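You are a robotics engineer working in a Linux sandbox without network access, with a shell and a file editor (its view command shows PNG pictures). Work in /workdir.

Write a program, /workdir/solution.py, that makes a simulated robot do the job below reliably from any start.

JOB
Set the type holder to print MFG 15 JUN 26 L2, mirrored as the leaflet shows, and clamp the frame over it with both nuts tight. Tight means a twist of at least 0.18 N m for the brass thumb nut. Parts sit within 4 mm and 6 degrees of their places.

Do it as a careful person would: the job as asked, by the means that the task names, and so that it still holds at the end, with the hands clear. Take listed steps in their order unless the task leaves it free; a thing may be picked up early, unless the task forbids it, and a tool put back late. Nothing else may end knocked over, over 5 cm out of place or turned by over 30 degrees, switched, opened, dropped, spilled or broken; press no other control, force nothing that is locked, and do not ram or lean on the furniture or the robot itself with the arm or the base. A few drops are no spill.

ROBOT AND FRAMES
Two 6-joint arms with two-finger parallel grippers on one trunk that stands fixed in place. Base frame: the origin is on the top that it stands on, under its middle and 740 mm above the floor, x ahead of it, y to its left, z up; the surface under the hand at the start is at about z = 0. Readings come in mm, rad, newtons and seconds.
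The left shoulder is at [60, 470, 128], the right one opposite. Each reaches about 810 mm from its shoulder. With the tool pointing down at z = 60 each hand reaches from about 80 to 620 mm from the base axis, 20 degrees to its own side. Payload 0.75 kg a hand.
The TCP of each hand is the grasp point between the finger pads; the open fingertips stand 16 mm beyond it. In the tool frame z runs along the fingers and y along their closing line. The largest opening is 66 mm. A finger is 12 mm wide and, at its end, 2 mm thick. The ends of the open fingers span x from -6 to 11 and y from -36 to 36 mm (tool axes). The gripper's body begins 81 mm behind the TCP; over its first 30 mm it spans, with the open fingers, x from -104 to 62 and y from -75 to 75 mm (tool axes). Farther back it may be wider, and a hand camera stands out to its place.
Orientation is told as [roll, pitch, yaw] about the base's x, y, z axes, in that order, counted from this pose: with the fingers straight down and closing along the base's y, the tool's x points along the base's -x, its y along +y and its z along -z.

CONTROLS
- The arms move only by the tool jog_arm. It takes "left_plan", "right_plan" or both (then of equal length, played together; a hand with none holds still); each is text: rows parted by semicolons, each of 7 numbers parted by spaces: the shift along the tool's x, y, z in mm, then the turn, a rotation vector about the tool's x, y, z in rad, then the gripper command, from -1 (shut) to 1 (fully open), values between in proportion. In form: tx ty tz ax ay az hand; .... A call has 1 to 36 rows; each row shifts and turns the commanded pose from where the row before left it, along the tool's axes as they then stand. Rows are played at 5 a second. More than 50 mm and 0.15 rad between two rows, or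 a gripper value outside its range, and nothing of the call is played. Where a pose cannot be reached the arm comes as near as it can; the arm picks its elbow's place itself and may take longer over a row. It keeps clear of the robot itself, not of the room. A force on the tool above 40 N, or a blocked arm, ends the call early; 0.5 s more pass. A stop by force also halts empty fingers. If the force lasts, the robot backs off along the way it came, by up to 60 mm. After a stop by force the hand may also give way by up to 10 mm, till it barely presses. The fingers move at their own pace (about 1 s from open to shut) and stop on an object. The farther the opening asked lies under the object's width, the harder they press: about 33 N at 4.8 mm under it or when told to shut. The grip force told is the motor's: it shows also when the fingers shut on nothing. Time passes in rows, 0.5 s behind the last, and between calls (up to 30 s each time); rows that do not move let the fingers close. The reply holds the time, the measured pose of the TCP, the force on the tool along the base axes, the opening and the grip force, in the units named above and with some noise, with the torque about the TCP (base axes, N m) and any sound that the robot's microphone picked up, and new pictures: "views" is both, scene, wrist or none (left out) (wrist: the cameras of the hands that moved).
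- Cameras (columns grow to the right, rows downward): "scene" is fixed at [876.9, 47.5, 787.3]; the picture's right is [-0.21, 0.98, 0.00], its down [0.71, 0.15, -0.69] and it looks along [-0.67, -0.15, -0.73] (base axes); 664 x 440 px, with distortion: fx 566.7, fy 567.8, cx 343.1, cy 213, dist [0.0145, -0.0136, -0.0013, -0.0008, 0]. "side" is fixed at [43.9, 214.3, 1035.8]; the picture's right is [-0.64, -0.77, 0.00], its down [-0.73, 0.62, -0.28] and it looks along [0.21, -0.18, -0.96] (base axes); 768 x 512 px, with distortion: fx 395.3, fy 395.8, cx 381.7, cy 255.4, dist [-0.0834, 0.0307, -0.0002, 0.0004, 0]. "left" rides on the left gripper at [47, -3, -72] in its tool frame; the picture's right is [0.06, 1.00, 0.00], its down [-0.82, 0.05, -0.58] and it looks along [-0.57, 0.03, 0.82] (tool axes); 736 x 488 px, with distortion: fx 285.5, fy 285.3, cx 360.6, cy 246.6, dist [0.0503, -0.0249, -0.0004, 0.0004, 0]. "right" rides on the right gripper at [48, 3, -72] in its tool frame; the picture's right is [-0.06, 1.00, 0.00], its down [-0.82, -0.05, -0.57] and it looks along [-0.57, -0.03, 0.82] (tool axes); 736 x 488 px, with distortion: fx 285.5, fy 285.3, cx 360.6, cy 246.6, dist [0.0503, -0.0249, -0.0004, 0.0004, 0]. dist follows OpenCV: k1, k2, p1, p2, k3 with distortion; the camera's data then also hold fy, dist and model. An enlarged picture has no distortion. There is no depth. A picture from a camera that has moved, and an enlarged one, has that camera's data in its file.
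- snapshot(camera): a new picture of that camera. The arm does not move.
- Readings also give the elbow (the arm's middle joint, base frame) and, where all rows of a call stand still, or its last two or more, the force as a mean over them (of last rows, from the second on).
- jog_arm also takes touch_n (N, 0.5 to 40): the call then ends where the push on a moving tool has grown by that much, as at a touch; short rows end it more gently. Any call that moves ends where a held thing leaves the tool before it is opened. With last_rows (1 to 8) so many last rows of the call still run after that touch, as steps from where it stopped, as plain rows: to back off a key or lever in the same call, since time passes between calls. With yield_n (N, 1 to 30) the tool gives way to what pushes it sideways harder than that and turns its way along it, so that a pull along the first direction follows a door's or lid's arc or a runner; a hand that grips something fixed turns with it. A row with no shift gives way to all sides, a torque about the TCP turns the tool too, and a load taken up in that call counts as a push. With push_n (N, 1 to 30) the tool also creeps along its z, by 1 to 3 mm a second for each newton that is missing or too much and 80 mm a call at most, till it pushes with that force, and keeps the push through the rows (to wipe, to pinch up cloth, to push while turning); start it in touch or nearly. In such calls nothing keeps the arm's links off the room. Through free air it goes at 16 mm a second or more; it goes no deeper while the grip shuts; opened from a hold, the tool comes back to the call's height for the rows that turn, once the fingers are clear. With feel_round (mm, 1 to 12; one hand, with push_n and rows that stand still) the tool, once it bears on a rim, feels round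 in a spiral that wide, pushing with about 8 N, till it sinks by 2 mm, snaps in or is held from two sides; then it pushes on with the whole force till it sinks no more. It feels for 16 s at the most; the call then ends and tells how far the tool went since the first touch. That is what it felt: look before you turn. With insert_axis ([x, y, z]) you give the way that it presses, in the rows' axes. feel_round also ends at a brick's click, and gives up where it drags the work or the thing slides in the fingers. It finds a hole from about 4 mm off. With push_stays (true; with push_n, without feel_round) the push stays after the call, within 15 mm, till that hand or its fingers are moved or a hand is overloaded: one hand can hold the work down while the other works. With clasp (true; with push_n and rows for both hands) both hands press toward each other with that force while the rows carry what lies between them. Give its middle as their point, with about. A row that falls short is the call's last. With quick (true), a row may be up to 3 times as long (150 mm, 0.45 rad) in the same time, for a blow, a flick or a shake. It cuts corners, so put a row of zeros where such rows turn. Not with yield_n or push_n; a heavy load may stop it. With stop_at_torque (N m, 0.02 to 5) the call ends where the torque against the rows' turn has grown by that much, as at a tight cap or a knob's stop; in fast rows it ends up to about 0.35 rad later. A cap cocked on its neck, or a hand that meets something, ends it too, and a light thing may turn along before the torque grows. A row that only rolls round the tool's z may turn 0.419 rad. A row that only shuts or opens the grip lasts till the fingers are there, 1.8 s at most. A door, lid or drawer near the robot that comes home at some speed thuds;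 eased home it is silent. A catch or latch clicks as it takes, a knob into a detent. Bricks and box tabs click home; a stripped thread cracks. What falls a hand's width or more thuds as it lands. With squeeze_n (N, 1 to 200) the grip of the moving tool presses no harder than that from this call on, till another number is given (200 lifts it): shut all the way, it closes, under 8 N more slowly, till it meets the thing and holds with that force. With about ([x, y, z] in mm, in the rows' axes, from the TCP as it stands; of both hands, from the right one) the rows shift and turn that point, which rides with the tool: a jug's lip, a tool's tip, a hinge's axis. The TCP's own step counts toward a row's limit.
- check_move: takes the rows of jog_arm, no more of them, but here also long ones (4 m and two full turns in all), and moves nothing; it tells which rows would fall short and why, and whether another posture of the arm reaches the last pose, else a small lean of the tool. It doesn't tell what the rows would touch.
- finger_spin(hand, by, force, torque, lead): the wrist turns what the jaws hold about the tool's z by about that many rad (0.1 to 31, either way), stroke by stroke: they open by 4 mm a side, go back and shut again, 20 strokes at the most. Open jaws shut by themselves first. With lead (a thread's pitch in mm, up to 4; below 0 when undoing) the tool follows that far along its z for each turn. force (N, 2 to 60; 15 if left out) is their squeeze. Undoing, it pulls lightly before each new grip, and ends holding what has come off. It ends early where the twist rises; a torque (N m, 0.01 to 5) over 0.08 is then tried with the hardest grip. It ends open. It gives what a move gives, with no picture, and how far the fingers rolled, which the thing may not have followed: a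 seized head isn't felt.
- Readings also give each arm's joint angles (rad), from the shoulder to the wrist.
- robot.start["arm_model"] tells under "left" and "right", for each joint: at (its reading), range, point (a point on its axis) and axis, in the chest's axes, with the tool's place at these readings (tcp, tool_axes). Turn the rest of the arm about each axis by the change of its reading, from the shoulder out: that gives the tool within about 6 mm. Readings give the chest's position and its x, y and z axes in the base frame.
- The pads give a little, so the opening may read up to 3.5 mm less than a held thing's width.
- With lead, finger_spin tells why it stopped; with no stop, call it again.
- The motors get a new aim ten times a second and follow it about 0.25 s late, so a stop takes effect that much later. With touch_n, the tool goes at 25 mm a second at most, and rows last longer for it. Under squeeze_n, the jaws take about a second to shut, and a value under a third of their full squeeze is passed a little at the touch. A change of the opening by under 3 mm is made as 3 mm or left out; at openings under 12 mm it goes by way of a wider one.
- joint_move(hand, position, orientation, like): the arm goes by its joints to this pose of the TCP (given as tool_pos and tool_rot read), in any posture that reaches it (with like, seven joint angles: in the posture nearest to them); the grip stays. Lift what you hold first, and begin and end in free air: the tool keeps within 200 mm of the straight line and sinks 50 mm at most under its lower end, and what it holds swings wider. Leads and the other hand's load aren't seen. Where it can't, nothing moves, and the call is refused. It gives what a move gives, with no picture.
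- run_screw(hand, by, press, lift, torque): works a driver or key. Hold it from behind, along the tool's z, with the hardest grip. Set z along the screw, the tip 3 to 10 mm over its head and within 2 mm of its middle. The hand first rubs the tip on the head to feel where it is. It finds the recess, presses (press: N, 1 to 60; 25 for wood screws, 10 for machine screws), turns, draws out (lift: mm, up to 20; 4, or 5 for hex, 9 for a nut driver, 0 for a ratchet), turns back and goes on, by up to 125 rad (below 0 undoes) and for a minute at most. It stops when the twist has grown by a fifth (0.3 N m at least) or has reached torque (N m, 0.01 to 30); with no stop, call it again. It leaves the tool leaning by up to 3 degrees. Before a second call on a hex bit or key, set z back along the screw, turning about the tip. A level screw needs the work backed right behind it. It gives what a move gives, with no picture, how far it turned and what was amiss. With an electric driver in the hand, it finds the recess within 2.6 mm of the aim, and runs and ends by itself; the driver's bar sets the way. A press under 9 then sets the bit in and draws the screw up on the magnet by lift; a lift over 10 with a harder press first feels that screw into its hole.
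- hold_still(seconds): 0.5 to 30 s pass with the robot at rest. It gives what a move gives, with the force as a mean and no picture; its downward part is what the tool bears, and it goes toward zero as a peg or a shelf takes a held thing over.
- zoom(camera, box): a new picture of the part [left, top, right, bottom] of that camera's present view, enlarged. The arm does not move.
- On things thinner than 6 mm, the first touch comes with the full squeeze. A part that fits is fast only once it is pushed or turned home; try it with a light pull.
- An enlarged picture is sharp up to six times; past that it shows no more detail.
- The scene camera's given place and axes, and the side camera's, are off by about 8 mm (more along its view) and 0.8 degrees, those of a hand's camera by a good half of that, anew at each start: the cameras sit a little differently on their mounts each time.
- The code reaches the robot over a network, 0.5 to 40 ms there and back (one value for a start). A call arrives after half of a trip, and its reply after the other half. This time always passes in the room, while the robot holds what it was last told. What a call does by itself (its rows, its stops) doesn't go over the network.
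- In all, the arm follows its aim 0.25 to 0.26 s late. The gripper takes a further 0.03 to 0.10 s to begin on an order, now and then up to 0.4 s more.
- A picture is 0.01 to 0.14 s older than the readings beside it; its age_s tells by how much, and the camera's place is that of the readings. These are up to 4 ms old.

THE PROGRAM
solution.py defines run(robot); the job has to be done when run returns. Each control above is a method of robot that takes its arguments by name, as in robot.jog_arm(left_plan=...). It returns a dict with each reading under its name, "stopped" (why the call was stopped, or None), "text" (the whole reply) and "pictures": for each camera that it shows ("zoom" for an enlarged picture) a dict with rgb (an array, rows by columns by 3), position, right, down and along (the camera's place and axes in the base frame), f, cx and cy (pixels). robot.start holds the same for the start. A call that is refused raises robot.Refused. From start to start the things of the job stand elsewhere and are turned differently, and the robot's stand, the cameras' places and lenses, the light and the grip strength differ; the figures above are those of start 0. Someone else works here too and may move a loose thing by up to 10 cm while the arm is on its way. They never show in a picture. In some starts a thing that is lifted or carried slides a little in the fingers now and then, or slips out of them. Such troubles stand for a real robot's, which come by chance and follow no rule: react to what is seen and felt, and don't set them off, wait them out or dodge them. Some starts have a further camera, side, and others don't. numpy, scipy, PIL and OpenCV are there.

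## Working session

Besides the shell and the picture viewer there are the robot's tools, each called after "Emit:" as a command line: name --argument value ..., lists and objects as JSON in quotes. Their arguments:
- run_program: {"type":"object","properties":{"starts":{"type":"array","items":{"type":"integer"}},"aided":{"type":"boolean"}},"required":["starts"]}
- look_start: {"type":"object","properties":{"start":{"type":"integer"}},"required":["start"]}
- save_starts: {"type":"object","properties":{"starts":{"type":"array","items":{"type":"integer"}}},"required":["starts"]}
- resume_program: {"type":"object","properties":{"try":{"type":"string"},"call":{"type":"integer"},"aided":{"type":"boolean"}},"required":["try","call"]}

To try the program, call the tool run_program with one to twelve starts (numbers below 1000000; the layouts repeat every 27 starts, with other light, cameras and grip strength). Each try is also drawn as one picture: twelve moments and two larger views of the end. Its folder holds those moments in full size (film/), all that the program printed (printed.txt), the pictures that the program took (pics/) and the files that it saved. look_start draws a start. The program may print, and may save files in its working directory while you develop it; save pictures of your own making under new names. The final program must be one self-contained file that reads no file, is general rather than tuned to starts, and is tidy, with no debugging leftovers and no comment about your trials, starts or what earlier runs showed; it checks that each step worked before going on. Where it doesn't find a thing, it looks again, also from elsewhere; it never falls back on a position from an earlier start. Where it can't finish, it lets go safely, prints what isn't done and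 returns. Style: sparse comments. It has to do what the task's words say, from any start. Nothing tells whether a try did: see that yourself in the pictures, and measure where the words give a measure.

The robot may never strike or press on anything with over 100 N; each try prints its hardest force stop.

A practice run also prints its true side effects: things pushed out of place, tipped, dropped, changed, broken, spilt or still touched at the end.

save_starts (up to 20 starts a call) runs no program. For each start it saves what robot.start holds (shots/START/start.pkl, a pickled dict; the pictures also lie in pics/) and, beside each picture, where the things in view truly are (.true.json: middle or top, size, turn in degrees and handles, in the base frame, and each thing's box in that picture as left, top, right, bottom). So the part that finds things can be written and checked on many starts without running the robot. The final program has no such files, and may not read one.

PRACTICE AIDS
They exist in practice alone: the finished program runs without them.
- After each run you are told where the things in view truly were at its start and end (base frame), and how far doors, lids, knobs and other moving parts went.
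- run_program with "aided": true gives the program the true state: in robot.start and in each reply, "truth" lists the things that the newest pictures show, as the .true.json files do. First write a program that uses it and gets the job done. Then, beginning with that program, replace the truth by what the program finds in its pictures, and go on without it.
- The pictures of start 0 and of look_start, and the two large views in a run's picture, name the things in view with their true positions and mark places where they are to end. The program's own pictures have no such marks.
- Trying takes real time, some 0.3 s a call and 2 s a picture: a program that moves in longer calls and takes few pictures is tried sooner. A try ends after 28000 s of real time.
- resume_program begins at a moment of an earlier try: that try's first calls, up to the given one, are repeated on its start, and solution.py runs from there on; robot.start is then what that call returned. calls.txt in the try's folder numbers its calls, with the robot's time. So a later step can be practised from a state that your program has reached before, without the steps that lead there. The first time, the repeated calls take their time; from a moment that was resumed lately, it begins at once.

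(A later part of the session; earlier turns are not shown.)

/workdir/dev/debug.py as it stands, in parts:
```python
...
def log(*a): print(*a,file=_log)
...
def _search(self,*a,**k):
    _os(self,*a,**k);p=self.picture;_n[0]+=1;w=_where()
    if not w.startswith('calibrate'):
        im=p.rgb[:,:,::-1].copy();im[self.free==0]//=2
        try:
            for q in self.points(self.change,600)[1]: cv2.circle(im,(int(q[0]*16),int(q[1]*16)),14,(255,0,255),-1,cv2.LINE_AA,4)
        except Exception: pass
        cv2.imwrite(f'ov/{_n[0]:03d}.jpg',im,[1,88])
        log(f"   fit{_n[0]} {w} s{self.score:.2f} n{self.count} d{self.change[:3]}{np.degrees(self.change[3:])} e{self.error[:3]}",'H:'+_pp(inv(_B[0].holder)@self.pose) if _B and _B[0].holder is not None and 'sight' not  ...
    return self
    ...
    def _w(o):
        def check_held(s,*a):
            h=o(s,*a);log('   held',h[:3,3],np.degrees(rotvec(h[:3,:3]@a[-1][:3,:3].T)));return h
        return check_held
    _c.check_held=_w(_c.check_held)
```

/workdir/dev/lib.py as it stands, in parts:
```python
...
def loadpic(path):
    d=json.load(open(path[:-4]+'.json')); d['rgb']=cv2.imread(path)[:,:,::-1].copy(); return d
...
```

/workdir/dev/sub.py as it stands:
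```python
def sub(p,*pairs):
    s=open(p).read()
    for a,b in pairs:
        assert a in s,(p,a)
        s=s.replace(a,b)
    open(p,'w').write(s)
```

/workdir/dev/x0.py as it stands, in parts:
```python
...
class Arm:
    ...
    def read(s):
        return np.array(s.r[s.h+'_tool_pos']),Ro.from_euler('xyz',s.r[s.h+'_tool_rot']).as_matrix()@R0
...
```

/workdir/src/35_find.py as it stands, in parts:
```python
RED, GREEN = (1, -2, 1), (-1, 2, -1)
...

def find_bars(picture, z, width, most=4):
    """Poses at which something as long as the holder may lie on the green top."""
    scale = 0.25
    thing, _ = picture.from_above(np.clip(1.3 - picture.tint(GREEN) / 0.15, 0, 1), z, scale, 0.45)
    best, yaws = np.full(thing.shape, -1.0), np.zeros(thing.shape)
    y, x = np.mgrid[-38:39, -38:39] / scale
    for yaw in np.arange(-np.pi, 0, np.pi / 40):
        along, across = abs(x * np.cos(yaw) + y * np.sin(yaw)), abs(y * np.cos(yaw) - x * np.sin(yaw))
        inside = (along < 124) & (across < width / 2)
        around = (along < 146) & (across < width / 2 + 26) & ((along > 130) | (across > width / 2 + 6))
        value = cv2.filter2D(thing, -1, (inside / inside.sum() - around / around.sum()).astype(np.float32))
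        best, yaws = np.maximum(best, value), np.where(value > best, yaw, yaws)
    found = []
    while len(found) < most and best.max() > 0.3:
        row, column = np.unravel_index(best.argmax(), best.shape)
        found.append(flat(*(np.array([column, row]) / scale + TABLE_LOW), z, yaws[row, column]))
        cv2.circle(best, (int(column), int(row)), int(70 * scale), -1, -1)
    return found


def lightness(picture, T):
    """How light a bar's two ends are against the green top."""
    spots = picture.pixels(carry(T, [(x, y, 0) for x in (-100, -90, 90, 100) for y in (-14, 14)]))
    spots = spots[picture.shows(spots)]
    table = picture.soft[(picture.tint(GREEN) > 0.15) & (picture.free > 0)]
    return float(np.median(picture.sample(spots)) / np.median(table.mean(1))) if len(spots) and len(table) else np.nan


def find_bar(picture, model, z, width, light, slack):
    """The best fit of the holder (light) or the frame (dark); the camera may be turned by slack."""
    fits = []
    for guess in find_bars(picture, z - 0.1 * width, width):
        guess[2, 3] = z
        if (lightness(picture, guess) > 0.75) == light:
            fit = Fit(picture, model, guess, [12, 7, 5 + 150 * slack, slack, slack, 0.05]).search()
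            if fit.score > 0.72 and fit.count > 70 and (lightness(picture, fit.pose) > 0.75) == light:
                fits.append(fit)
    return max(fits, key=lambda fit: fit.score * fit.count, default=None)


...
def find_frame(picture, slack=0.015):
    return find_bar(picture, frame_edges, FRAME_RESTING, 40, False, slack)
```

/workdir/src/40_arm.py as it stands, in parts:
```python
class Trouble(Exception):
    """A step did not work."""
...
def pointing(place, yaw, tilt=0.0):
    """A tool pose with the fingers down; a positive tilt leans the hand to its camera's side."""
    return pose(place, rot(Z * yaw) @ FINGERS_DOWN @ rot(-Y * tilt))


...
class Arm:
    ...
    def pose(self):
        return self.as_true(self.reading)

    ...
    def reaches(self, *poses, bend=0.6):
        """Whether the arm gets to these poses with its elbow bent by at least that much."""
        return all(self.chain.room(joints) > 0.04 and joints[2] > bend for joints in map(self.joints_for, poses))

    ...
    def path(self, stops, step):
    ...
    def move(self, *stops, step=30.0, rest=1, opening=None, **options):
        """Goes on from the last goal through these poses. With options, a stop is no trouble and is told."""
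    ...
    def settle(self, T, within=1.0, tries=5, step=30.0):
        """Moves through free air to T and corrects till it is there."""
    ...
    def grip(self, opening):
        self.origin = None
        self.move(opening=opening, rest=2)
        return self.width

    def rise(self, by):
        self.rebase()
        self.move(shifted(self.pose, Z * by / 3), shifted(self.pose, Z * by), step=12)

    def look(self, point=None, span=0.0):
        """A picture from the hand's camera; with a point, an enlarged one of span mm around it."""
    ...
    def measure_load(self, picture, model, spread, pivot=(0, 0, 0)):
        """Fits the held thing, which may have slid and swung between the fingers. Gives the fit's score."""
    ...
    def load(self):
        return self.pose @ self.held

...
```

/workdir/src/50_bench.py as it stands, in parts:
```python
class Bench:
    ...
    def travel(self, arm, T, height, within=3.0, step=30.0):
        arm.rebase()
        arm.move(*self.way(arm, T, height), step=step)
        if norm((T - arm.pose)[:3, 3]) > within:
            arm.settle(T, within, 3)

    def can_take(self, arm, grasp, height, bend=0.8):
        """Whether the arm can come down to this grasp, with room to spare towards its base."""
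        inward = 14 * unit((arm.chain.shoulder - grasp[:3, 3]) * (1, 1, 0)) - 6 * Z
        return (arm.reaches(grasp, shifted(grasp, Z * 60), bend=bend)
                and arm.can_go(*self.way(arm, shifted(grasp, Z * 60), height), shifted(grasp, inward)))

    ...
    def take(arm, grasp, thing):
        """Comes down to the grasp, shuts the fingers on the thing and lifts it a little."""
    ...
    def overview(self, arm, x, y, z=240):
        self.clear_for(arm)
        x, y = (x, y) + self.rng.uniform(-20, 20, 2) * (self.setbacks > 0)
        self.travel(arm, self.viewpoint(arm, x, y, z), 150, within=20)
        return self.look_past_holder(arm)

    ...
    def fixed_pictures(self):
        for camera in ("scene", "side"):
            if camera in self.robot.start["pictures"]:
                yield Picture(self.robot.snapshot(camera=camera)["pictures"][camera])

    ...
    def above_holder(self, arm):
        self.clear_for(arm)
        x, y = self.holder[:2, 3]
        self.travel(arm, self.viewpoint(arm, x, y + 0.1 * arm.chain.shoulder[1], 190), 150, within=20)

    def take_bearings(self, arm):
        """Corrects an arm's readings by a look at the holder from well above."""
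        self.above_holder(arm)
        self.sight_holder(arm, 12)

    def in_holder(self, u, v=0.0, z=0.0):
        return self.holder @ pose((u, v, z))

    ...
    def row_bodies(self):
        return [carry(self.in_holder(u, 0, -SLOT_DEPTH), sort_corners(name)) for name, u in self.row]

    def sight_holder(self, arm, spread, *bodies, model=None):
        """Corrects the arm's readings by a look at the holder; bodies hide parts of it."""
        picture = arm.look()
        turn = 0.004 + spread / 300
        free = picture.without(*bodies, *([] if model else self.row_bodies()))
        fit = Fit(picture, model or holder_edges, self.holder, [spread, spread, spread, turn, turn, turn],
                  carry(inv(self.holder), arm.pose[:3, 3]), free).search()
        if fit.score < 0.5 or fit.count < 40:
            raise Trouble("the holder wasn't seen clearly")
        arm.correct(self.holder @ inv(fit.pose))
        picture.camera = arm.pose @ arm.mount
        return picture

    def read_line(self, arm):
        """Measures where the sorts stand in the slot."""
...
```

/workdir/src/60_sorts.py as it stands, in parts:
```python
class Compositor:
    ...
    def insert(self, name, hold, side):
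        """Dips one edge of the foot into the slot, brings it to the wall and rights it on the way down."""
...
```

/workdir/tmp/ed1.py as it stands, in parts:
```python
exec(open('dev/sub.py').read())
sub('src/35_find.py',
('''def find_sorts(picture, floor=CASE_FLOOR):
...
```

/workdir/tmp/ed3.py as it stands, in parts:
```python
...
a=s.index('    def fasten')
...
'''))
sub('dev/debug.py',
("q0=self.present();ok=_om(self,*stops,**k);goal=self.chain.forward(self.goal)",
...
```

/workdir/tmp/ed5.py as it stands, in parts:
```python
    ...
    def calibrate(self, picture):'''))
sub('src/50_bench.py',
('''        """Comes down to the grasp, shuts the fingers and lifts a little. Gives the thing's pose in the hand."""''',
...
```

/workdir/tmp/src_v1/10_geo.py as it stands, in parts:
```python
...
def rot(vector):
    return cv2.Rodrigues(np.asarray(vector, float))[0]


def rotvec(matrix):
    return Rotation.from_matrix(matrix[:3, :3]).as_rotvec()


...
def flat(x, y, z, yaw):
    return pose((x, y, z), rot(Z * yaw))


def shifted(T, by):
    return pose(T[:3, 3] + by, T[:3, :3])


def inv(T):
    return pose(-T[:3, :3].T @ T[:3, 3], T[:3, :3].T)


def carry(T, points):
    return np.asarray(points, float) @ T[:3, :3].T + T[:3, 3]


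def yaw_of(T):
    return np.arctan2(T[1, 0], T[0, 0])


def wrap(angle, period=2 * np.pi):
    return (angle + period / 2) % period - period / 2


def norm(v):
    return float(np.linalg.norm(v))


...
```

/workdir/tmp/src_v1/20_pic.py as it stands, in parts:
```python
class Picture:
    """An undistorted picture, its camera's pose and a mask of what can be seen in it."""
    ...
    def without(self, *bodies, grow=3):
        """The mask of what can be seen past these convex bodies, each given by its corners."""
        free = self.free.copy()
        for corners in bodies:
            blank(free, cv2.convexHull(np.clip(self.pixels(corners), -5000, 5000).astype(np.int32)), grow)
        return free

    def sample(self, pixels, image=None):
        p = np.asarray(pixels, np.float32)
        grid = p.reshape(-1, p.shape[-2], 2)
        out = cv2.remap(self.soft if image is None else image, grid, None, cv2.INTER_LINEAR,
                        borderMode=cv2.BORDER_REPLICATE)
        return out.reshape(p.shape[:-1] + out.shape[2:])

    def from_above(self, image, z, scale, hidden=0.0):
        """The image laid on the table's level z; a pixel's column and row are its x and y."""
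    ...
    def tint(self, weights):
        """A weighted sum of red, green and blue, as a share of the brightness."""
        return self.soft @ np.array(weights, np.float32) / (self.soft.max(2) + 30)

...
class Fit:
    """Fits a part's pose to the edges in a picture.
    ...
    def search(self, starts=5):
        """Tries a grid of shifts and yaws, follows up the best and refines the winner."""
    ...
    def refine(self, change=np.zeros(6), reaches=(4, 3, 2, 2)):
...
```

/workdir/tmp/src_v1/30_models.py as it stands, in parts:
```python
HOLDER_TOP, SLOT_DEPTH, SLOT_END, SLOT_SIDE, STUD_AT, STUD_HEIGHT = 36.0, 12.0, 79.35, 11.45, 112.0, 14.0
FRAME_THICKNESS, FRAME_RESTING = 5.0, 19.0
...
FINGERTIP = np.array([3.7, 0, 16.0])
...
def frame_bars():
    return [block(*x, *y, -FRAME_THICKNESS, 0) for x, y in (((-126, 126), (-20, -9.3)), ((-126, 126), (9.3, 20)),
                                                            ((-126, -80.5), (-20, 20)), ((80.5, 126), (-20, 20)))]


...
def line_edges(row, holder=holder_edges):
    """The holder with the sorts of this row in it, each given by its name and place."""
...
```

```bash
cd /workdir && grep -l "left the tool" runs/*/log.txt runs/*/printed.txt 2>/dev/null; grep -h "left the tool" runs/*/log.txt | grep -v "^!" | cut -c1-330; echo; for r in runs/027* runs/030*; do echo "$r: $(grep -c '^!!!' $r/log.txt) $(grep '^!!!' $r/log.txt | cut -c5-50 | tr '\n' '|' | cut -c1-260)"; done
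```

```text
runs/019_start0/log.txt
runs/022_start0/log.txt
runs/026_start5/log.txt
runs/026_start6/log.txt
runs/027_start14/log.txt
runs/027_start19/log.txt
runs/027_start7/log.txt
runs/028_start7/log.txt
runs/030_start10/log.txt
runs/030_start7/log.txt
runs/020_start0/printed.txt
runs/022_start0/printed.txt
runs/030_start10/printed.txt
467 r run<run at[ 309.1 -167.3   50.9] miss[ 0.  0. -0.][0. 0. 0.] F[ 1.6  0.1 -1.1] w38.5 STOP stopped in row 14 (right hand): the held thing left the tool; the commanded pose is now the measured one stopped in row 14 (right hand): the held thing left the tool; the commanded pose is now the measured one
626 r run<run at[ 308.  -169.3   50.6] miss[ 0.  0. -0.][-0. -0. -0.] F[ 1.1  0.7 -1.1] w37.8 STOP stopped in row 14 (right hand): the held thing left the tool; the commanded pose is now the measured one stops so far: 1, the hardest at 45 N stopped in row 14 (right hand): the held thing left the tool; the commanded pose is now t
571 r turn<run at[ 305.7 -141.8   68.6] miss[-0.  0. -0.][0. 0. 0.] F[0.  1.3 0.8] w0.0 STOP stopped in row 2 (right hand): the held thing left the tool; the commanded pose is now the measured one stopped in row 2 (right hand): the held thing left the tool; the commanded pose is now the measured one
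668 r spin<run_down at[ 268.9 -146.7   63.2] miss[ 0.  0. -0.][-0. -0. -0.] F[ 1.1  1.9 -0.7] w0.0 STOP stopped in row 6 (right hand): the held thing left the tool; the commanded pose is now the measured one M[-0.03, -0.08, -0.03] stopped in row 6 (right hand): the held thing left the tool; the commanded pose is now the measured
400 r take<pick at[ 155.8 -348.6   30.6] miss[-0.  0. -0.][0. 0. 0.] F[ 0.5 -1.1  0.1] w0.0 STOP stopped in row 4 (right hand): the held thing left the tool; the commanded pose is now the measured one M[-0.03, 0.14, 0.08] stopped in row 4 (right hand): the held thing left the tool; the commanded pose is now the measured one
687 l travel<start_thread at[198.8 -71.1 109.5] miss[ 0. -0.  0.][ 0. -0.  0.] F[ 1.9 -9.5  3.7] w0.0 STOP stopped in row 7 (left hand): the held thing left the tool; the commanded pose is now the measured one M[0.06, 0.03, 0.03] stopped in row 7 (left hand): the held thing left the tool; the commanded pose is now the measured o
777 r spin<run_down at[272.6 -96.   61.7] miss[-0.  0. -0.][ 0. -0.  0.] F[1.  3.5 0.2] w0.0 STOP stopped in row 7 (right hand): the held thing left the tool; the commanded pose is now the measured one M[-0.11, 0.04, -0.08] stopped in row 7 (right hand): the held thing left the tool; the commanded pose is now the measured one
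791 r spin<run_down at[ 270.8 -101.4   61.6] miss[-0.  0. -0.][ 0.  0. -0.] F[1.8 3.6 0.6] w0.0 STOP stopped in row 6 (right hand): the held thing left the tool; the commanded pose is now the measured one M[-0.09, -0.02, -0.05] stopped in row 6 (right hand): the held thing left the tool; the commanded pose is now the measured on
798 r spin<run_down at[ 271.  -100.7   60.9] miss[ 0.  0. -0.][-0. -0. -0.] F[-0.5 -0.3 -0.1] w0.0 STOP stopped in row 6 (right hand): the held thing left the tool; the commanded pose is now the measured one M[0.11, -0.02, -0.07] stopped in row 6 (right hand): the held thing left the tool; the commanded pose is now the measured 
805 r spin<run_down at[272.4 -96.5  61. ] miss[0. 0. 0.][0. 0. 0.] F[ 0.3 -0.1  1. ] w0.0 STOP stopped in row 7 (right hand): the held thing left the tool; the commanded pose is now the measured one M[-0.13, 0.0, -0.05] stopped in row 7 (right hand): the held thing left the tool; the commanded pose is now the measured one
814 r spin<run_down at[ 271.6 -100.3   62.7] miss[ 0.  0. -0.][0. 0. 0.] F[-0.7  0.2 -0.5] w0.0 STOP stopped in row 6 (right hand): the held thing left the tool; the commanded pose is now the measured one M[0.11, 0.02, -0.09] stopped in row 6 (right hand): the held thing left the tool; the commanded pose is now the measured one
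822 r spin<run_down at[271.7 -98.   60.9] miss[ 0.  0. -0.][-0. -0. -0.] F[-1.4 -0.5  0.9] w0.0 STOP stopped in row 7 (right hand): the held thing left the tool; the commanded pose is now the measured one M[-0.12, 0.02, -0.06] stopped in row 7 (right hand): the held thing left the tool; the commanded pose is now the measured one
830 r spin<run_down at[ 271.4 -100.7   62.4] miss[ 0.  0. -0.][ 0. -0. -0.] F[1.1 0.5 0. ] w0.0 STOP stopped in row 6 (right hand): the held thing left the tool; the commanded pose is now the measured one M[0.14, 0.03, -0.05] stopped in row 6 (right hand): the held thing left the tool; the commanded pose is now the measured one
838 r spin<run_down at[271.6 -98.9  61.1] miss[ 0. -0. -0.][-0.  0.  0.] F[ 0.6  0.3 -0.5] w0.0 STOP stopped in row 7 (right hand): the held thing left the tool; the commanded pose is now the measured one M[0.08, 0.04, -0.08] stopped in row 7 (right hand): the held thing left the tool; the commanded pose is now the measured one
879 r spin<run_down at[273.4 -96.2  64.4] miss[ 0.  0. -0.][0. 0. 0.] F[1.2 2.5 0.8] w0.0 STOP stopped in row 7 (right hand): the held thing left the tool; the commanded pose is now the measured one M[-0.09, 0.0, -0.07] stopped in row 7 (right hand): the held thing left the tool; the commanded pose is now the measured one
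364 r lay<<genexpr> at[233.8 -48.3  62.9] miss[ 0.  0. -0.][0. 0. 0.] F[-0.8 -2.2 -1.6] w15.8 STOP stopped in row 8 (right hand): the held thing left the tool; the commanded pose is now the measured one M[0.15, -0.01, 0.05] stopped in row 8 (right hand): the held thing left the tool; the commanded pose is now the measured one
622 r spin<run_down at[ 248.1 -182.3   61.8] miss[ 0.  0. -0.][-0. -0.  0.] F[-0.3  0.4  0.4] w0.0 STOP stopped in row 32 (right hand): the held thing left the tool; the commanded pose is now the measured one M[0.01, 0.05, -0.04] stopped in row 32 (right hand): the held thing left the tool; the commanded pose is now the measured
636 r spin<run_down at[ 216.6 -152.2   63.6] miss[ 0. -0.  0.][-0.  0. -0.] F[0.4 0.8 0.4] w0.0 STOP stopped in row 10 (right hand): the held thing left the tool; the commanded pose is now the measured one M[-0.08, 0.11, 0.0] stopped in row 10 (right hand): the held thing left the tool; the commanded pose is now the measured one
650 r spin<run_down at[ 242.4 -151.9   65.7] miss[ 0.  0. -0.][-0. -0. -0.] F[ 0.4  2.  -1.4] w0.0 STOP stopped in row 20 (right hand): the held thing left the tool; the commanded pose is now the measured one M[-0.04, 0.07, -0.14] stopped in row 20 (right hand): the held thing left the tool; the commanded pose is now the measure
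664 r spin<run_down at[ 242.1 -151.5   66.3] miss[ 0.  0. -0.][-0. -0. -0.] F[ 0.1  1.6 -1.7] w0.0 STOP stopped in row 19 (right hand): the held thing left the tool; the commanded pose is now the measured one M[-0.04, 0.08, -0.05] stopped in row 19 (right hand): the held thing left the tool; the commanded pose is now the measure
676 r spin<run_down at[ 212.2 -155.8   62.1] miss[-0.  0. -0.][0. 0. 0.] F[-0.5  0.   0.7] w0.0 STOP stopped in row 8 (right hand): the held thing left the tool; the commanded pose is now the measured one M[-0.04, 0.08, -0.02] stopped in row 8 (right hand): the held thing left the tool; the commanded pose is now the measured one
703 r spin<run_down at[ 213.2 -155.    63.4] miss[-0.  0. -0.][-0.  0.  0.] F[0.  0.6 0.7] w0.0 STOP stopped in row 9 (right hand): the held thing left the tool; the commanded pose is now the measured one M[-0.04, 0.09, -0.02] stopped in row 9 (right hand): the held thing left the tool; the commanded pose is now the measured one
713 r spin<run_down at[ 216.4 -152.3   63.5] miss[ 0.  0. -0.][0. 0. 0.] F[0.5 0.9 0.7] w0.0 STOP stopped in row 12 (right hand): the held thing left the tool; the commanded pose is now the measured one M[-0.07, 0.1, -0.08] stopped in row 12 (right hand): the held thing left the tool; the commanded pose is now the measured one
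730 r spin<run_down at[ 250.4 -176.2   63.1] miss[-0.  0. -0.][0. 0. 0.] F[0.9 0.1 0.1] w0.0 STOP stopped in row 29 (right hand): the held thing left the tool; the commanded pose is now the measured one M[-0.08, 0.05, 0.02] stopped in row 29 (right hand): the held thing left the tool; the commanded pose is now the measured one
757 r spin<run_down at[ 218.1 -149.7   66.3] miss[ 0. -0. -0.][ 0. -0. -0.] F[-0.1  1.2 -0.5] w0.0 STOP stopped in row 12 (right hand): the held thing left the tool; the commanded pose is now the measured one M[-0.08, 0.11, -0.08] stopped in row 12 (right hand): the held thing left the tool; the commanded pose is now the measure
769 r spin<run_down at[ 216.9 -150.9   65.8] miss[ 0. -0. -0.][-0. -0. -0.] F[-0.1  0.4  0.6] w0.0 STOP stopped in row 12 (right hand): the held thing left the tool; the commanded pose is now the measured one M[-0.11, 0.11, -0.07] stopped in row 12 (right hand): the held thing left the tool; the commanded pose is now the measure
779 r spin<run_down at[ 212.6 -153.9   63.6] miss[ 0.  0. -0.][ 0. -0.  0.] F[0.  0.7 0.1] w0.0 STOP stopped in row 9 (right hand): the held thing left the tool; the commanded pose is now the measured one M[-0.04, 0.09, 0.0] stopped in row 9 (right hand): the held thing left the tool; the commanded pose is now the measured one
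792 r spin<run_down at[ 242.5 -151.6   66. ] miss[0. 0. 0.][-0. -0. -0.] F[ 0.1  1.2 -1.7] w0.0 STOP stopped in row 20 (right hand): the held thing left the tool; the commanded pose is now the measured one M[-0.03, 0.08, -0.05] stopped in row 20 (right hand): the held thing left the tool; the commanded pose is now the measured o
846 r spin<run_down at[ 217.1 -150.5   65.7] miss[-0. -0. -0.][-0.  0.  0.] F[ 0.3  1.4 -0.1] w0.0 STOP stopped in row 11 (right hand): the held thing left the tool; the commanded pose is now the measured one M[-0.09, 0.1, -0.02] stopped in row 11 (right hand): the held thing left the tool; the commanded pose is now the measured
881 r spin<run_down at[ 218.5 -149.8   65.7] miss[-0.  0. -0.][0. 0. 0.] F[0.6 1.3 1. ] w0.0 STOP stopped in row 13 (right hand): the held thing left the tool; the commanded pose is now the measured one M[-0.12, 0.1, -0.15] stopped in row 13 (right hand): the held thing left the tool; the commanded pose is now the measured one
894 r spin<run_down at[ 217.9 -150.    66.5] miss[ 0.  0. -0.][-0. -0.  0.] F[ 0.1  1.  -0.1] w0.0 STOP stopped in row 13 (right hand): the held thing left the tool; the commanded pose is now the measured one M[-0.06, 0.06, 0.01] stopped in row 13 (right hand): the held thing left the tool; the commanded pose is now the measured
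904 r spin<run_down at[ 211.  -156.    63.8] miss[ 0.  0. -0.][ 0.  0. -0.] F[-0.5  0.7  0.2] w0.0 STOP stopped in row 7 (right hand): the held thing left the tool; the commanded pose is now the measured one M[-0.11, 0.1, -0.1] stopped in row 7 (right hand): the held thing left the tool; the commanded pose is now the measured on
916 r spin<run_down at[ 217.8 -150.3   66.6] miss[-0. -0. -0.][-0.  0. -0.] F[-0.1  1.   0.2] w0.0 STOP stopped in row 13 (right hand): the held thing left the tool; the commanded pose is now the measured one M[-0.1, 0.08, -0.18] stopped in row 13 (right hand): the held thing left the tool; the commanded pose is now the measured
928 r spin<run_down at[ 218.4 -149.6   65.7] miss[-0. -0. -0.][-0.  0.  0.] F[-0.4  0.3  1.2] w0.0 STOP stopped in row 11 (right hand): the held thing left the tool; the commanded pose is now the measured one M[-0.13, 0.07, -0.1] stopped in row 11 (right hand): the held thing left the tool; the commanded pose is now the measured
967 r spin<run_down at[ 249.6 -175.5   63.3] miss[ 0. -0. -0.][-0. -0. -0.] F[-0.1  0.9 -0.5] w0.0 STOP stopped in row 30 (right hand): the held thing left the tool; the commanded pose is now the measured one M[-0.05, 0.04, -0.13] stopped in row 30 (right hand): the held thing left the tool; the commanded pose is now the measure
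982 r spin<run_down at[ 221.5 -147.7   65.9] miss[ 0. -0.  0.][-0. -0. -0.] F[-0.8  1.3 -0.6] w0.0 STOP stopped in row 13 (right hand): the held thing left the tool; the commanded pose is now the measured one M[-0.05, 0.03, -0.11] stopped in row 13 (right hand): the held thing left the tool; the commanded pose is now the measure
1030 r spin<run_down at[ 227.2 -157.7   67.9] miss[0. 0. 0.][0. 0. 0.] F[-0.2  0.6  1. ] w0.0 STOP stopped in row 13 (right hand): the held thing left the tool; the commanded pose is now the measured one M[0.05, 0.04, 0.0] stopped in row 13 (right hand): the held thing left the tool; the commanded pose is now the measured one
1043 r spin<run_down at[ 228.7 -147.1   66.3] miss[0. 0. 0.][0. 0. 0.] F[0.  1.2 0.2] w0.0 STOP stopped in row 16 (right hand): the held thing left the tool; the commanded pose is now the measured one M[-0.09, 0.01, -0.01] stopped in row 16 (right hand): the held thing left the tool; the commanded pose is now the measured one
1080 r spin<run_down at[ 218.4 -150.    66.5] miss[0. 0. 0.][-0. -0. -0.] F[-0.1  1.1 -0.2] w0.0 STOP stopped in row 13 (right hand): the held thing left the tool; the commanded pose is now the measured one M[-0.07, 0.1, 0.05] stopped in row 13 (right hand): the held thing left the tool; the commanded pose is now the measured on
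1094 r spin<run_down at[ 228.  -147.    67.4] miss[ 0.  0. -0.][0. 0. 0.] F[-1.   0.5 -1.9] w0.0 STOP stopped in row 17 (right hand): the held thing left the tool; the commanded pose is now the measured one M[-0.08, 0.05, -0.08] stopped in row 17 (right hand): the held thing left the tool; the commanded pose is now the measured 
1114 r spin<run_down at[ 218.3 -157.5   63.7] miss[ 0.  0. -0.][ 0. -0.  0.] F[-0.5 -1.   1. ] w0.0 STOP stopped in row 35 (right hand): the held thing left the tool; the commanded pose is now the measured one M[-0.03, 0.08, -0.14] stopped in row 35 (right hand): the held thing left the tool; the commanded pose is now the measur
1131 r spin<run_down at[ 231.1 -147.1   66.4] miss[ 0.  0. -0.][-0.  0. -0.] F[-0.9  1.5 -0.9] w0.0 STOP stopped in row 16 (right hand): the held thing left the tool; the commanded pose is now the measured one M[-0.04, 0.09, 0.0] stopped in row 16 (right hand): the held thing left the tool; the commanded pose is now the measured
1144 r spin<run_down at[ 219.7 -149.1   65.5] miss[ 0. -0. -0.][-0.  0. -0.] F[0.4 0.4 1.2] w0.0 STOP stopped in row 12 (right hand): the held thing left the tool; the commanded pose is now the measured one M[-0.05, 0.1, 0.09] stopped in row 12 (right hand): the held thing left the tool; the commanded pose is now the measured on
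1157 r spin<run_down at[ 232.1 -147.1   66.9] miss[-0.  0. -0.][ 0.  0. -0.] F[0.1 0.4 0.1] w0.0 STOP stopped in row 17 (right hand): the held thing left the tool; the commanded pose is now the measured one M[-0.05, 0.09, -0.16] stopped in row 17 (right hand): the held thing left the tool; the commanded pose is now the measured 
1170 r spin<run_down at[ 220.1 -148.9   65.5] miss[ 0.  0. -0.][-0.  0.  0.] F[0.  0.8 0.1] w0.0 STOP stopped in row 12 (right hand): the held thing left the tool; the commanded pose is now the measured one M[-0.06, 0.12, -0.02] stopped in row 12 (right hand): the held thing left the tool; the commanded pose is now the measured 
1204 r spin<run_down at[ 213.4 -153.4   63.7] miss[-0.  0. -0.][-0. -0. -0.] F[0.1 0.8 0.3] w0.0 STOP stopped in row 8 (right hand): the held thing left the tool; the commanded pose is now the measured one M[-0.07, 0.06, -0.06] stopped in row 8 (right hand): the held thing left the tool; the commanded pose is now the measured on
1215 r spin<run_down at[ 224.2 -147.    66.1] miss[-0.  0. -0.][0. 0. 0.] F[ 0.1  0.8 -1.1] w0.0 STOP stopped in row 14 (right hand): the held thing left the tool; the commanded pose is now the measured one M[-0.08, 0.05, -0.01] stopped in row 14 (right hand): the held thing left the tool; the commanded pose is now the measured 
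1228 r spin<run_down at[ 232.4 -147.3   66.7] miss[ 0. -0. -0.][-0.  0. -0.] F[ 0.3  0.9 -0.5] w0.0 STOP stopped in row 17 (right hand): the held thing left the tool; the commanded pose is now the measured one M[-0.08, 0.07, 0.02] stopped in row 17 (right hand): the held thing left the tool; the commanded pose is now the measure
1240 r spin<run_down at[ 211.8 -155.4   64.3] miss[-0.  0. -0.][ 0.  0. -0.] F[0.2 1.1 0. ] w0.0 STOP stopped in row 8 (right hand): the held thing left the tool; the commanded pose is now the measured one M[-0.05, 0.05, 0.01] stopped in row 8 (right hand): the held thing left the tool; the commanded pose is now the measured one
1273 r spin<run_down at[ 215.2 -151.3   63.5] miss[ 0.  0. -0.][-0. -0. -0.] F[ 0.3  0.3 -0.1] w0.0 STOP stopped in row 10 (right hand): the held thing left the tool; the commanded pose is now the measured one M[-0.08, 0.11, -0.04] stopped in row 10 (right hand): the held thing left the tool; the commanded pose is now the measur
1323 r spin<run_down at[ 235.5 -147.6   66.1] miss[0. 0. 0.][-0.  0.  0.] F[-0.5  1.4 -0.6] w0.0 STOP stopped in row 17 (right hand): the held thing left the tool; the commanded pose is now the measured one M[-0.06, 0.08, -0.06] stopped in row 17 (right hand): the held thing left the tool; the commanded pose is now the measured 
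1337 r spin<run_down at[ 235.6 -148.2   67.1] miss[ 0.  0. -0.][-0. -0. -0.] F[ 0.2  2.5 -1.6] w0.0 STOP stopped in row 18 (right hand): the held thing left the tool; the commanded pose is now the measured one M[-0.09, 0.02, -0.11] stopped in row 18 (right hand): the held thing left the tool; the commanded pose is now the measur
1370 r spin<run_down at[ 233.4 -156.9   67.8] miss[ 0. -0. -0.][-0. -0. -0.] F[-0.2 -1.3  0.7] w0.0 STOP stopped in row 18 (right hand): the held thing left the tool; the commanded pose is now the measured one M[0.02, 0.04, -0.14] stopped in row 18 (right hand): the held thing left the tool; the commanded pose is now the measure
1384 r spin<run_down at[ 234.8 -155.4   67.8] miss[-0.  0. -0.][-0.  0.  0.] F[ 0.   0.  -0.6] w0.0 STOP stopped in row 18 (right hand): the held thing left the tool; the commanded pose is now the measured one M[0.12, -0.02, -0.11] stopped in row 18 (right hand): the held thing left the tool; the commanded pose is now the measur
1453 r spin<run_down at[ 249.6 -175.6   64.3] miss[ 0.  0. -0.][ 0.  0. -0.] F[0.9 0.6 0.7] w0.0 STOP stopped in row 29 (right hand): the held thing left the tool; the commanded pose is now the measured one M[-0.04, 0.05, -0.09] stopped in row 29 (right hand): the held thing left the tool; the commanded pose is now the measured 
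1519 r spin<run_down at[ 234.4 -155.8   67.6] miss[ 0.  0. -0.][ 0. -0.  0.] F[ 0.  -0.6 -0.5] w0.0 STOP stopped in row 18 (right hand): the held thing left the tool; the commanded pose is now the measured one M[0.12, -0.02, 0.03] stopped in row 18 (right hand): the held thing left the tool; the commanded pose is now the measure
1534 r spin<run_down at[ 233.2 -156.2   67.9] miss[ 0.  0. -0.][ 0.  0. -0.] F[-0.5 -0.4  1.2] w0.0 STOP stopped in row 17 (right hand): the held thing left the tool; the commanded pose is now the measured one M[0.02, 0.02, -0.07] stopped in row 17 (right hand): the held thing left the tool; the commanded pose is now the measure
1570 r spin<run_down at[ 212.6 -154.2   63.8] miss[0. 0. 0.][0. 0. 0.] F[-0.5  0.7  0.4] w0.0 STOP stopped in row 8 (right hand): the held thing left the tool; the commanded pose is now the measured one M[-0.07, 0.09, 0.0] stopped in row 8 (right hand): the held thing left the tool; the commanded pose is now the measured one
1579 r spin<run_down at[ 212.6 -153.9   63.1] miss[0. 0. 0.][ 0.  0. -0.] F[ 0.5 -0.4 -0.4] w0.0 STOP stopped in row 9 (right hand): the held thing left the tool; the commanded pose is now the measured one M[0.03, 0.08, -0.02] stopped in row 9 (right hand): the held thing left the tool; the commanded pose is now the measured one
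1647 r spin<run_down at[ 237.7 -148.4   66.3] miss[-0. -0. -0.][-0.  0. -0.] F[ 1.  1. -2.] w0.0 STOP stopped in row 18 (right hand): the held thing left the tool; the commanded pose is now the measured one M[-0.04, 0.11, -0.08] stopped in row 18 (right hand): the held thing left the tool; the commanded pose is now the measured 
1676 r spin<run_down at[ 213.3 -153.    62.9] miss[0. 0. 0.][-0.  0. -0.] F[-0.8 -0.2  0.3] w0.0 STOP stopped in row 8 (right hand): the held thing left the tool; the commanded pose is now the measured one M[-0.01, 0.04, 0.0] stopped in row 8 (right hand): the held thing left the tool; the commanded pose is now the measured one
1686 r spin<run_down at[ 222.7 -147.9   65.9] miss[0. 0. 0.][-0.  0. -0.] F[-0.6  1.4 -1.1] w0.0 STOP stopped in row 13 (right hand): the held thing left the tool; the commanded pose is now the measured one M[-0.02, 0.09, -0.13] stopped in row 13 (right hand): the held thing left the tool; the commanded pose is now the measured 
1740 r spin<run_down at[ 221.7 -148.3   66.4] miss[ 0.  0. -0.][0. 0. 0.] F[-0.1  0.5  0.6] w0.0 STOP stopped in row 15 (right hand): the held thing left the tool; the commanded pose is now the measured one M[-0.06, 0.09, -0.15] stopped in row 15 (right hand): the held thing left the tool; the commanded pose is now the measured 
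1753 r spin<run_down at[ 214.9 -152.4   64.3] miss[ 0. -0. -0.][-0. -0. -0.] F[ 0.1 -0.2  0.6] w0.0 STOP stopped in row 12 (right hand): the held thing left the tool; the commanded pose is now the measured one M[-0.05, 0.09, 0.03] stopped in row 12 (right hand): the held thing left the tool; the commanded pose is now the measure
1789 r spin<run_down at[ 222.2 -148.2   67. ] miss[ 0. -0. -0.][-0.  0.  0.] F[-0.3  0.4  0. ] w0.0 STOP stopped in row 14 (right hand): the held thing left the tool; the commanded pose is now the measured one M[0.08, 0.02, 0.01] stopped in row 14 (right hand): the held thing left the tool; the commanded pose is now the measured
1801 r spin<run_down at[ 213.3 -153.4   63.7] miss[ 0.  0. -0.][-0. -0.  0.] F[ 0.1  0.5 -0.5] w0.0 STOP stopped in row 9 (right hand): the held thing left the tool; the commanded pose is now the measured one M[-0.03, 0.07, -0.04] stopped in row 9 (right hand): the held thing left the tool; the commanded pose is now the measured
1879 r spin<run_down at[ 223.4 -147.8   66.5] miss[ 0.  0. -0.][-0.  0. -0.] F[ 0.9  0.7 -1.7] w0.0 STOP stopped in row 14 (right hand): the held thing left the tool; the commanded pose is now the measured one M[0.02, 0.05, 0.01] stopped in row 14 (right hand): the held thing left the tool; the commanded pose is now the measured
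1933 r spin<run_down at[ 219.  -149.4   64.9] miss[ 0. -0.  0.][-0. -0.  0.] F[-0.3  0.8 -0.5] w0.0 STOP stopped in row 13 (right hand): the held thing left the tool; the commanded pose is now the measured one M[-0.09, 0.09, -0.01] stopped in row 13 (right hand): the held thing left the tool; the commanded pose is now the measur
1947 r spin<run_down at[ 243.3 -152.5   67. ] miss[ 0. -0. -0.][-0. -0. -0.] F[ 1.1  0.4 -1. ] w0.0 STOP stopped in row 19 (right hand): the held thing left the tool; the commanded pose is now the measured one M[-0.06, 0.1, -0.01] stopped in row 19 (right hand): the held thing left the tool; the commanded pose is now the measure
1960 r spin<run_down at[ 223.3 -148.    66.6] miss[ 0.  0. -0.][-0. -0. -0.] F[-1.1 -0.2 -2.3] w0.0 STOP stopped in row 14 (right hand): the held thing left the tool; the commanded pose is now the measured one M[0.07, 0.05, -0.03] stopped in row 14 (right hand): the held thing left the tool; the commanded pose is now the measure
1972 r spin<run_down at[ 212.9 -154.4   64.7] miss[ 0.  0. -0.][-0. -0.  0.] F[-0.1  1.6  1. ] w0.0 STOP stopped in row 9 (right hand): the held thing left the tool; the commanded pose is now the measured one M[-0.06, 0.1, -0.17] stopped in row 9 (right hand): the held thing left the tool; the commanded pose is now the measured 
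2008 r spin<run_down at[ 243.4 -152.8   67.6] miss[ 0. -0. -0.][-0.  0.  0.] F[ 0.   0.2 -0.1] w0.0 STOP stopped in row 19 (right hand): the held thing left the tool; the commanded pose is now the measured one M[-0.06, 0.08, 0.03] stopped in row 19 (right hand): the held thing left the tool; the commanded pose is now the measure
2019 r spin<run_down at[ 212.3 -154.9   63.6] miss[ 0.  0. -0.][0. 0. 0.] F[-0.1  0.6  0.3] w0.0 STOP stopped in row 9 (right hand): the held thing left the tool; the commanded pose is now the measured one M[-0.06, 0.1, -0.02] stopped in row 9 (right hand): the held thing left the tool; the commanded pose is now the measured one
2080 r spin<run_down at[ 235.2 -156.7   68. ] miss[ 0. -0. -0.][-0. -0. -0.] F[ 0.4 -0.4  2.3] w0.0 STOP stopped in row 18 (right hand): the held thing left the tool; the commanded pose is now the measured one M[-0.09, 0.14, 0.04] stopped in row 18 (right hand): the held thing left the tool; the commanded pose is now the measure
2091 r spin<run_down at[ 213.3 -153.5   63.6] miss[ 0. -0. -0.][-0. -0. -0.] F[-0.7  0.1  0.5] w0.0 STOP stopped in row 9 (right hand): the held thing left the tool; the commanded pose is now the measured one M[-0.03, 0.09, -0.14] stopped in row 9 (right hand): the held thing left the tool; the commanded pose is now the measured
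2103 r spin<run_down at[ 239.1 -149.3   66.3] miss[0. 0. 0.][-0. -0. -0.] F[ 0.7  1.4 -1.3] w0.0 STOP stopped in row 19 (right hand): the held thing left the tool; the commanded pose is now the measured one M[-0.03, 0.09, -0.15] stopped in row 19 (right hand): the held thing left the tool; the commanded pose is now the measured 
619 r spin<run at[ 231.5 -156.3   68. ] miss[ 0.  0. -0.][0. 0. 0.] F[ 0.2 -0.6  0.9] w0.0 STOP stopped in row 16 (right hand): the held thing left the tool; the commanded pose is now the measured one M[0.05, 0.03, -0.03] stopped in row 16 (right hand): the held thing left the tool; the commanded pose is now the measured one
434 r travel<start_thread at[ 374.1 -114.9   93.2] miss[ 0.  0. -0.][-0. -0. -0.] F[2.4 2.9 0.7] w0.0 g25 STOP stopped in row 5 (right hand): the held thing left the tool; the commanded pose is now the measured one M[-0.03, 0.08, 0.02] stopped in row 5 (right hand): the held thing left the tool; the commanded pose is now the mea
1082 r travel<start_thread at[351.9 -89.2  90.6] miss[ 0.  0. -0.][0. 0. 0.] F[2.7 3.3 2. ] w0.0 g16 STOP stopped in row 5 (right hand): the held thing left the tool; the commanded pose is now the measured one M[-0.03, 0.12, -0.01] stopped in row 5 (right hand): the held thing left the tool; the commanded pose is now the measure
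136 l take<pick at[ 89.4 295.9  51.3] miss[ 0. -0. -0.][-0. -0.  0.] F[ 1.6  1.3 -0.3] w0.0 g15 STOP stopped in row 4 (left hand): the held thing left the tool; the commanded pose is now the measured one M[-0.11, 0.03, -0.08] stopped in row 4 (left hand): the held thing left the tool; the commanded pose is now the measured one
962 l spin<stroke at[253.6  57.4  64.8] miss[ 0. -0. -0.][-0.  0.  0.] F[ 0.4 -0.6  0.7] w0.0 g16 STOP stopped in row 8 (left hand): the held thing left the tool; the commanded pose is now the measured one M[0.09, 0.08, -0.03] stopped in row 8 (left hand): the held thing left the tool; the commanded pose is now the measured one

runs/027_start12: 0 
runs/027_start14: 3 the nut isn't down on the frame|the nut didn't take on its stud|the nut isn't down on the frame|
runs/027_start19: 6 the frame isn't in the fingers|5 isn't seen in the line|5 isn't seen in the line|5 isn't seen in the line|JUN isn't seen in the line|5 isn't seen in the line|
runs/027_start22: 1 the nut isn't down on the frame|
runs/027_start26: 6 MFG isn't where it was|MFG isn't where it was|MFG isn't where it was|MFG isn't where it was|MFG isn't where it was|MFG isn't where it was|
runs/027_start33: 0 
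runs/027_start7: 6 the nut didn't get tight|the nut didn't get tight|the nut didn't get tight|the nut didn't get tight|the nut didn't get tight|the nut didn't get tight|
runs/027_start9: 3 MFG isn't where it was|MFG wasn't seen clearly|the nut isn't where it was|
runs/030_start0: 1 1 didn't go into the slot|
runs/030_start10: 6 the right hand: stopped in row 5 (right hand):|the nut didn't take on its stud|the nut didn't take on its stud|the nut didn't take on its stud|the nut didn't take on its stud|the right hand: stopped in row 5 (right hand):|
runs/030_start11: 0 
runs/030_start13: 0 
runs/030_start15: 0 
runs/030_start16: 0 
runs/030_start19: 0 
runs/030_start2: 0 
runs/030_start26: 2 the frame isn't down over the studs|the right hand: stopped in row 3 (right hand):|
runs/030_start4: 1 the nut wasn't seen clearly|
runs/030_start7: 2 the left hand: stopped in row 4 (left hand): t|the nut didn't get tight|
runs/030_start8: 2 the frame isn't down over the studs|the frame has slid to the fingertips|
```

```bash
cd /workdir && cp -r src tmp/src_v2 && cat > src/70_frame.py <<'EOF'


class Framer:
    """Lays the frame over the line with the right hand."""

    OPEN, CARRY, DEPTH = 66.0, 120.0, 7.5

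    def __init__(self, bench):
        self.bench, self.arm = bench, bench.right
        self.rest, self.least_depth = None, 0.0

    def locate(self):
        arm, bench = self.arm, self.bench
        spots = [fit.pose[:2, 3] for fit in map(find_frame, bench.fixed_pictures()) if fit]
        spots = [spot for spot in spots if spot[1] < 0][:1] + [(300, -310), (200, -240), (400, -270), bench.holder[:2, 3] - (0, 80)]
        for x, y in spots:
            bench.overview(arm, x - 10, max(y, -330), 260)
            picture = arm.look()
            fit = find_frame(picture, 0.04) or self.rest is not None and find_fallen_frame(picture)
            if fit:
                return fit.pose
        raise Trouble("the frame wasn't found")

    def measure(self, guess, spread):
        picture = self.arm.look()
        fit = Fit(picture, frame_edges, guess, spread, free=picture.without(*self.bench.row_bodies())).search()
        if fit.score < 0.55 or fit.count < 60:
            raise Trouble("the frame wasn't seen clearly")
        return fit.pose

    def grasp(self, T, hold):
        """The hand's pose for this hold, with the fingertips kept above the holder's top."""
        tips = carry(inv(self.bench.holder) @ T @ hold, FINGERTIP)
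        return shifted(T @ hold, Z * max(1.5 - tips[2], 0) * (abs(tips[1]) < 15 and abs(tips[0]) < 130))

    def pick(self, T):
        arm, bench = self.arm, self.bench
        arm.opening = self.OPEN
        T = T @ flat(0, 0, 0, np.pi * (abs(wrap(yaw_of(T) - yaw_of(bench.holder))) > np.pi / 2))
        holds = [pointing(-Z * self.DEPTH, yaw, tilt) @ pose(-FINGERTIP)
                 for tilt in (0, -0.15, 0.15, -0.3, 0.3) for yaw in (np.pi, 0)]
        hold = next((hold for hold in holds if arm.reaches(bench.in_holder(0, 0, 20) @ hold, bend=0.9)
                     and bench.can_take(arm, T @ hold, self.CARRY)), None)
        if hold is None:
            raise Trouble("the frame is out of reach")
        bench.travel(arm, shifted(T @ hold, Z * 75), self.CARRY, 6)
        T = self.measure(T, [8, 8, 6, 0.03, 0.03, 0.04])
        arm.settle(shifted(T @ hold, Z * 25), 2.5, 2)
        T = self.measure(T, [2, 2, 2, 0.01, 0.01, 0.01])
        bench.take(arm, self.grasp(T, hold), T)
        self.least_depth = 4.7 if self.rest is None else 3.5
        self.rest = arm.origin = arm.origin if self.rest is None else self.rest
        self.check_held(hold)
        return hold

    def check_held(self, hold):
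        arm = self.arm
        if not 35 < arm.width < 42:
            raise Trouble("the frame isn't in the fingers")
        picture = arm.look()
        picture.free = picture.without(*self.bench.row_bodies())
        if arm.measure_load(picture, frame_edges, [3, 1, 3, 0.02, 0.05, 0.02]) < 0.5:
            raise Trouble("the frame isn't seen in the fingers")
        if -carry(inv(arm.held), FINGERTIP)[2] < self.least_depth or norm(rotvec(arm.held @ hold)) > 0.25:
            raise Trouble("the frame has slid in the fingers")

    def lay(self, hold):
        """Dips one bar beside the line, brings it against the type and feels for the studs."""
        arm, bench = self.arm, self.bench

        def at(u, v, height, roll=0.0):
            return bench.in_holder(u, v, height) @ pose(turn=rot(X * roll)) @ pose(Z * FRAME_THICKNESS) @ inv(arm.held)

        def height(u=0.0):
            return carry(inv(bench.holder) @ arm.load, (u, 0, -FRAME_THICKNESS))[2]

        def sight(spread):
            bench.sight_holder(arm, spread, *(carry(arm.load, bar) for bar in frame_bars()), model=line_edges(bench.row))

        bench.travel(arm, at(0, -50, 55), self.CARRY, 8, step=20)
        self.check_held(hold)
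        sight(6)
        arm.settle(at(1.3, -32, 32), 2.5, 2, step=12)
        sight(2)
        arm.settle(at(1.3, -2.5, 27, 0.2), 1.5, 3, step=8)
        self.check_held(hold)
        sight(1.5)
        arm.settle(at(1.3, -2.5, 22, 0.2), 1.2, 3, step=5)
        arm.move(at(1.3, -2.5, 12, 0.2), step=2.5)
        arm.move(at(1.3, 3.5, 12, 0.2), at(1.3, 3.5, 11.5), at(1.3, 0, 11), step=2.5)
        for u in (0.5, -2, -5, 0, 3, 6):
            level = min(height(), STUD_HEIGHT) - 4
            arm.move(at(u, -4, level), at(u, 4, level), at(u, 0, level), at(u / 2, 0, level - 4), step=2)
            if height() < 10.5:
                arm.move(at(0, -2, 3), at(0, 2, 0), at(0, 0, -3), step=2.5)
            if 4 <= height() < 8.5:
                self.check_held(hold)
            if height() < 4 or height() < 8.5 and abs(height(STUD_AT) - height(-STUD_AT)) < 10:
                arm.move(at(0, 0, height()), step=2.5)
                arm.grip(54)
                arm.rise(70)
                return True
        arm.move(at(0, 0, 35), step=6)
        return False

    def on_holder(self):
        """The frame's pose if it is seen to lie along the holder, and whether it is down over the studs."""
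        arm, bench = self.arm, self.bench
        bench.above_holder(arm)
        bench.sight_holder(arm, 6, model=line_edges(bench.row, holder_base), least=0.35)
        picture = arm.look(bench.holder[:3, 3], 210)
        holder = Fit(picture, line_edges(bench.row, holder_base), bench.holder, [1, 1, 1, 0.01, 0.01, 0.01]).refine().pose
        free, seat = picture.without(*bench.row_bodies()), holder @ pose(Z * FRAME_THICKNESS)
        fits = [Fit(picture, frame_edges, seat, [1, 1, 1, 0.01, 0.01, 0.01], free=free).search(2)]
        fits += [Fit(picture, frame_edges, seat @ pose(Z * up, rot(Y * pitch)), [5, 4, 4, 0.08, 0.02, 0.03], free=free).search(3)
                 for up, pitch in ((7, -0.06), (7, 0.06), (14, 0), (18, 0))]
        fit = max(fits, key=lambda fit: fit.score + 0.05 * (fit is fits[0]))
        if fit.score < 0.5 or not lightness(picture, fit.pose) < 0.75:
            return None, False
        ends = carry(inv(seat) @ fit.pose, [(-STUD_AT, 0, 0), (STUD_AT, 0, 0)]) - [(-STUD_AT, 0, 0), (STUD_AT, 0, 0)]
        return bench.holder @ inv(holder) @ fit.pose, bool((abs(ends) < (2.5, 2, 4)).all())

    def fit_frame(self):
        T = None
        if self.rest is None:
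            self.bench.take_bearings(self.arm)
            self.bench.read_line(self.arm)
        else:
            T, seated = self.on_holder()
            if seated:
                return
        hold = self.pick(self.locate() if T is None else T)
        if not (any(self.lay(hold) for _ in range(3)) and self.on_holder()[1]):
            raise Trouble("the frame isn't down over the studs")
EOF
python3 - <<'EOF'
import sys; sys.path.insert(0,'dev')
from sub import sub
sub('src/50_bench.py',
 ('def sight_holder(self, arm, spread, *bodies, model=None):','def sight_holder(self, arm, spread, *bodies, model=None, least=0.5):'),
 ('if fit.score < 0.5 or fit.count < 40:\n            raise Trouble("the holder wasn','if fit.score < least or fit.count < 40:\n            raise Trouble("the holder wasn'))
sub('src/35_find.py',
 ('''def find_bars(picture, z, width, most=4):
    """Poses at which something as long as the holder may lie on the green top."""
    scale = 0.25
    thing, _ = picture.from_above(np.clip(1.3 - picture.tint(GREEN) / 0.15, 0, 1), z, scale, 0.45)
''','''def top_brightness(picture):
    table = picture.soft[(picture.tint(GREEN) > 0.15) & (picture.free > 0)]
    return np.median(table.mean(1)) if len(table) else np.nan


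def find_bars(picture, z, width, light, most=4):
    """Poses at which something as long as the holder may lie on the green top."""
    scale = 0.25
    thing = np.clip(1.3 - picture.tint(GREEN) / 0.15, 0, 1) * (light | (picture.soft.mean(2) < 0.9 * top_brightness(picture)))
    thing, _ = picture.from_above(thing, z, scale, 0.45)
'''),
 ('''    table = picture.soft[(picture.tint(GREEN) > 0.15) & (picture.free > 0)]
    return float(np.median(picture.sample(spots)) / np.median(table.mean(1))) if len(spots) and len(table) else np.nan
''','''    return float(np.median(picture.sample(spots)) / top_brightness(picture)) if len(spots) else np.nan
'''),
 ('find_bars(picture, z - 0.1 * width, width):','find_bars(picture, z - 0.1 * width, width, light):'),
 ('''    return find_bar(picture, frame_edges, FRAME_RESTING, 40, False, slack)
''','''    return find_bar(picture, frame_edges, FRAME_RESTING, 40, False, slack)


def find_fallen_frame(picture):
    """The best fit of a frame that lies on the table or leans on something."""
    fits = [Fit(picture, frame_edges, guess @ pose(turn=rot(Y * pitch)), [12, 7, 8, 0.15, 0.05, 0.05]).search(3)
            for z, pitch in ((FRAME_THICKNESS, 0), (25, -0.13), (25, 0.13), (45, 0))
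            for guess in find_bars(picture, z, 40, False, 2)]
    fits = [fit for fit in fits if fit.score > 0.65 and fit.count > 90 and lightness(picture, fit.pose) < 0.75]
    return max(fits, key=lambda fit: fit.score * fit.count, default=None)
'''))
sub('dev/debug.py',
 ('''            h=o(s,*a);log('   held',h[:3,3],np.degrees(rotvec(h[:3,:3]@a[-1][:3,:3].T)));return h
        return check_held
    _c.check_held=_w(_c.check_held)''','''            arm=getattr(s,'arm',None) or a[0]
            try: o(s,*a) if not isinstance(s,Fitter) else o(*a)
            finally: log('   held',carry(inv(arm.held),FINGERTIP)-carry(a[-1],FINGERTIP),np.degrees(rotvec(arm.held@a[-1])))
        return check_held
    _c.check_held=_w(_c.check_held)'''),
 ('''    if not w.startswith('calibrate'):''','''    if not w.startswith('calibrate') and not (w.startswith('fit<') and sys._getframe(1).f_locals.get('slide')):'''))
EOF
cat > dev/w1.py <<'EOF'
exec(open('/workdir/dev/lib.py').read())
import re,os
# frame finding on all start shots, fixed cameras
bad=0;n=0
for s in range(40):
    for cam in('scene','side'):
        p=f'shots/{s}/pics/000_{cam}.png'
        if not os.path.exists(p): continue
        tr=json.load(open(p[:-4]+'.true.json'));tr=tr if isinstance(tr,list) else tr['things']
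        t=[x for x in tr if x['name']=='clamp frame']
        if not t: continue
        f=find_frame(Picture(loadpic(p)));n+=1
        e=None if f is None else norm(f.pose[:2,3]-t[0]['centre'][:2])
        if e is None or e>30: bad+=1;print(s,cam,e)
print(bad,n)
EOF
time python3 dev/w1.py | tail -30
```

```text
19 scene None
19 side None
20 scene None
21 scene 36.982608543743815
21 side None
22 scene None
23 side None
24 scene None
25 scene None
25 side None
26 scene None
26 side None
27 scene None
28 side None
29 scene None
29 side None
30 side None
31 scene None
31 side None
32 side None
33 side None
34 scene None
34 side None
35 scene None
36 side None
37 side None
38 scene None
38 side None
39 scene None
53 80
real	0m31.185s
user	0m31.238s
sys	0m0.440s
```

```bash
cd /workdir && sed "s#exec(open('/workdir/dev/lib.py').read())#exec(open('/workdir/dev/lib.py').read().replace('/workdir/src/','/workdir/tmp/src_v2/'))#" dev/w1.py > tmp/w1o.py && python3 tmp/w1o.py | tail -1; for r in runs/030*; do echo -n "$(grep -c 'find_bar<find_frame s0.\(7[3-9]\|[89]\)' $r/log.txt) "; done
```

```text
55 80
3 1 3 4 1 1 3 4 1 1 2 9 
```

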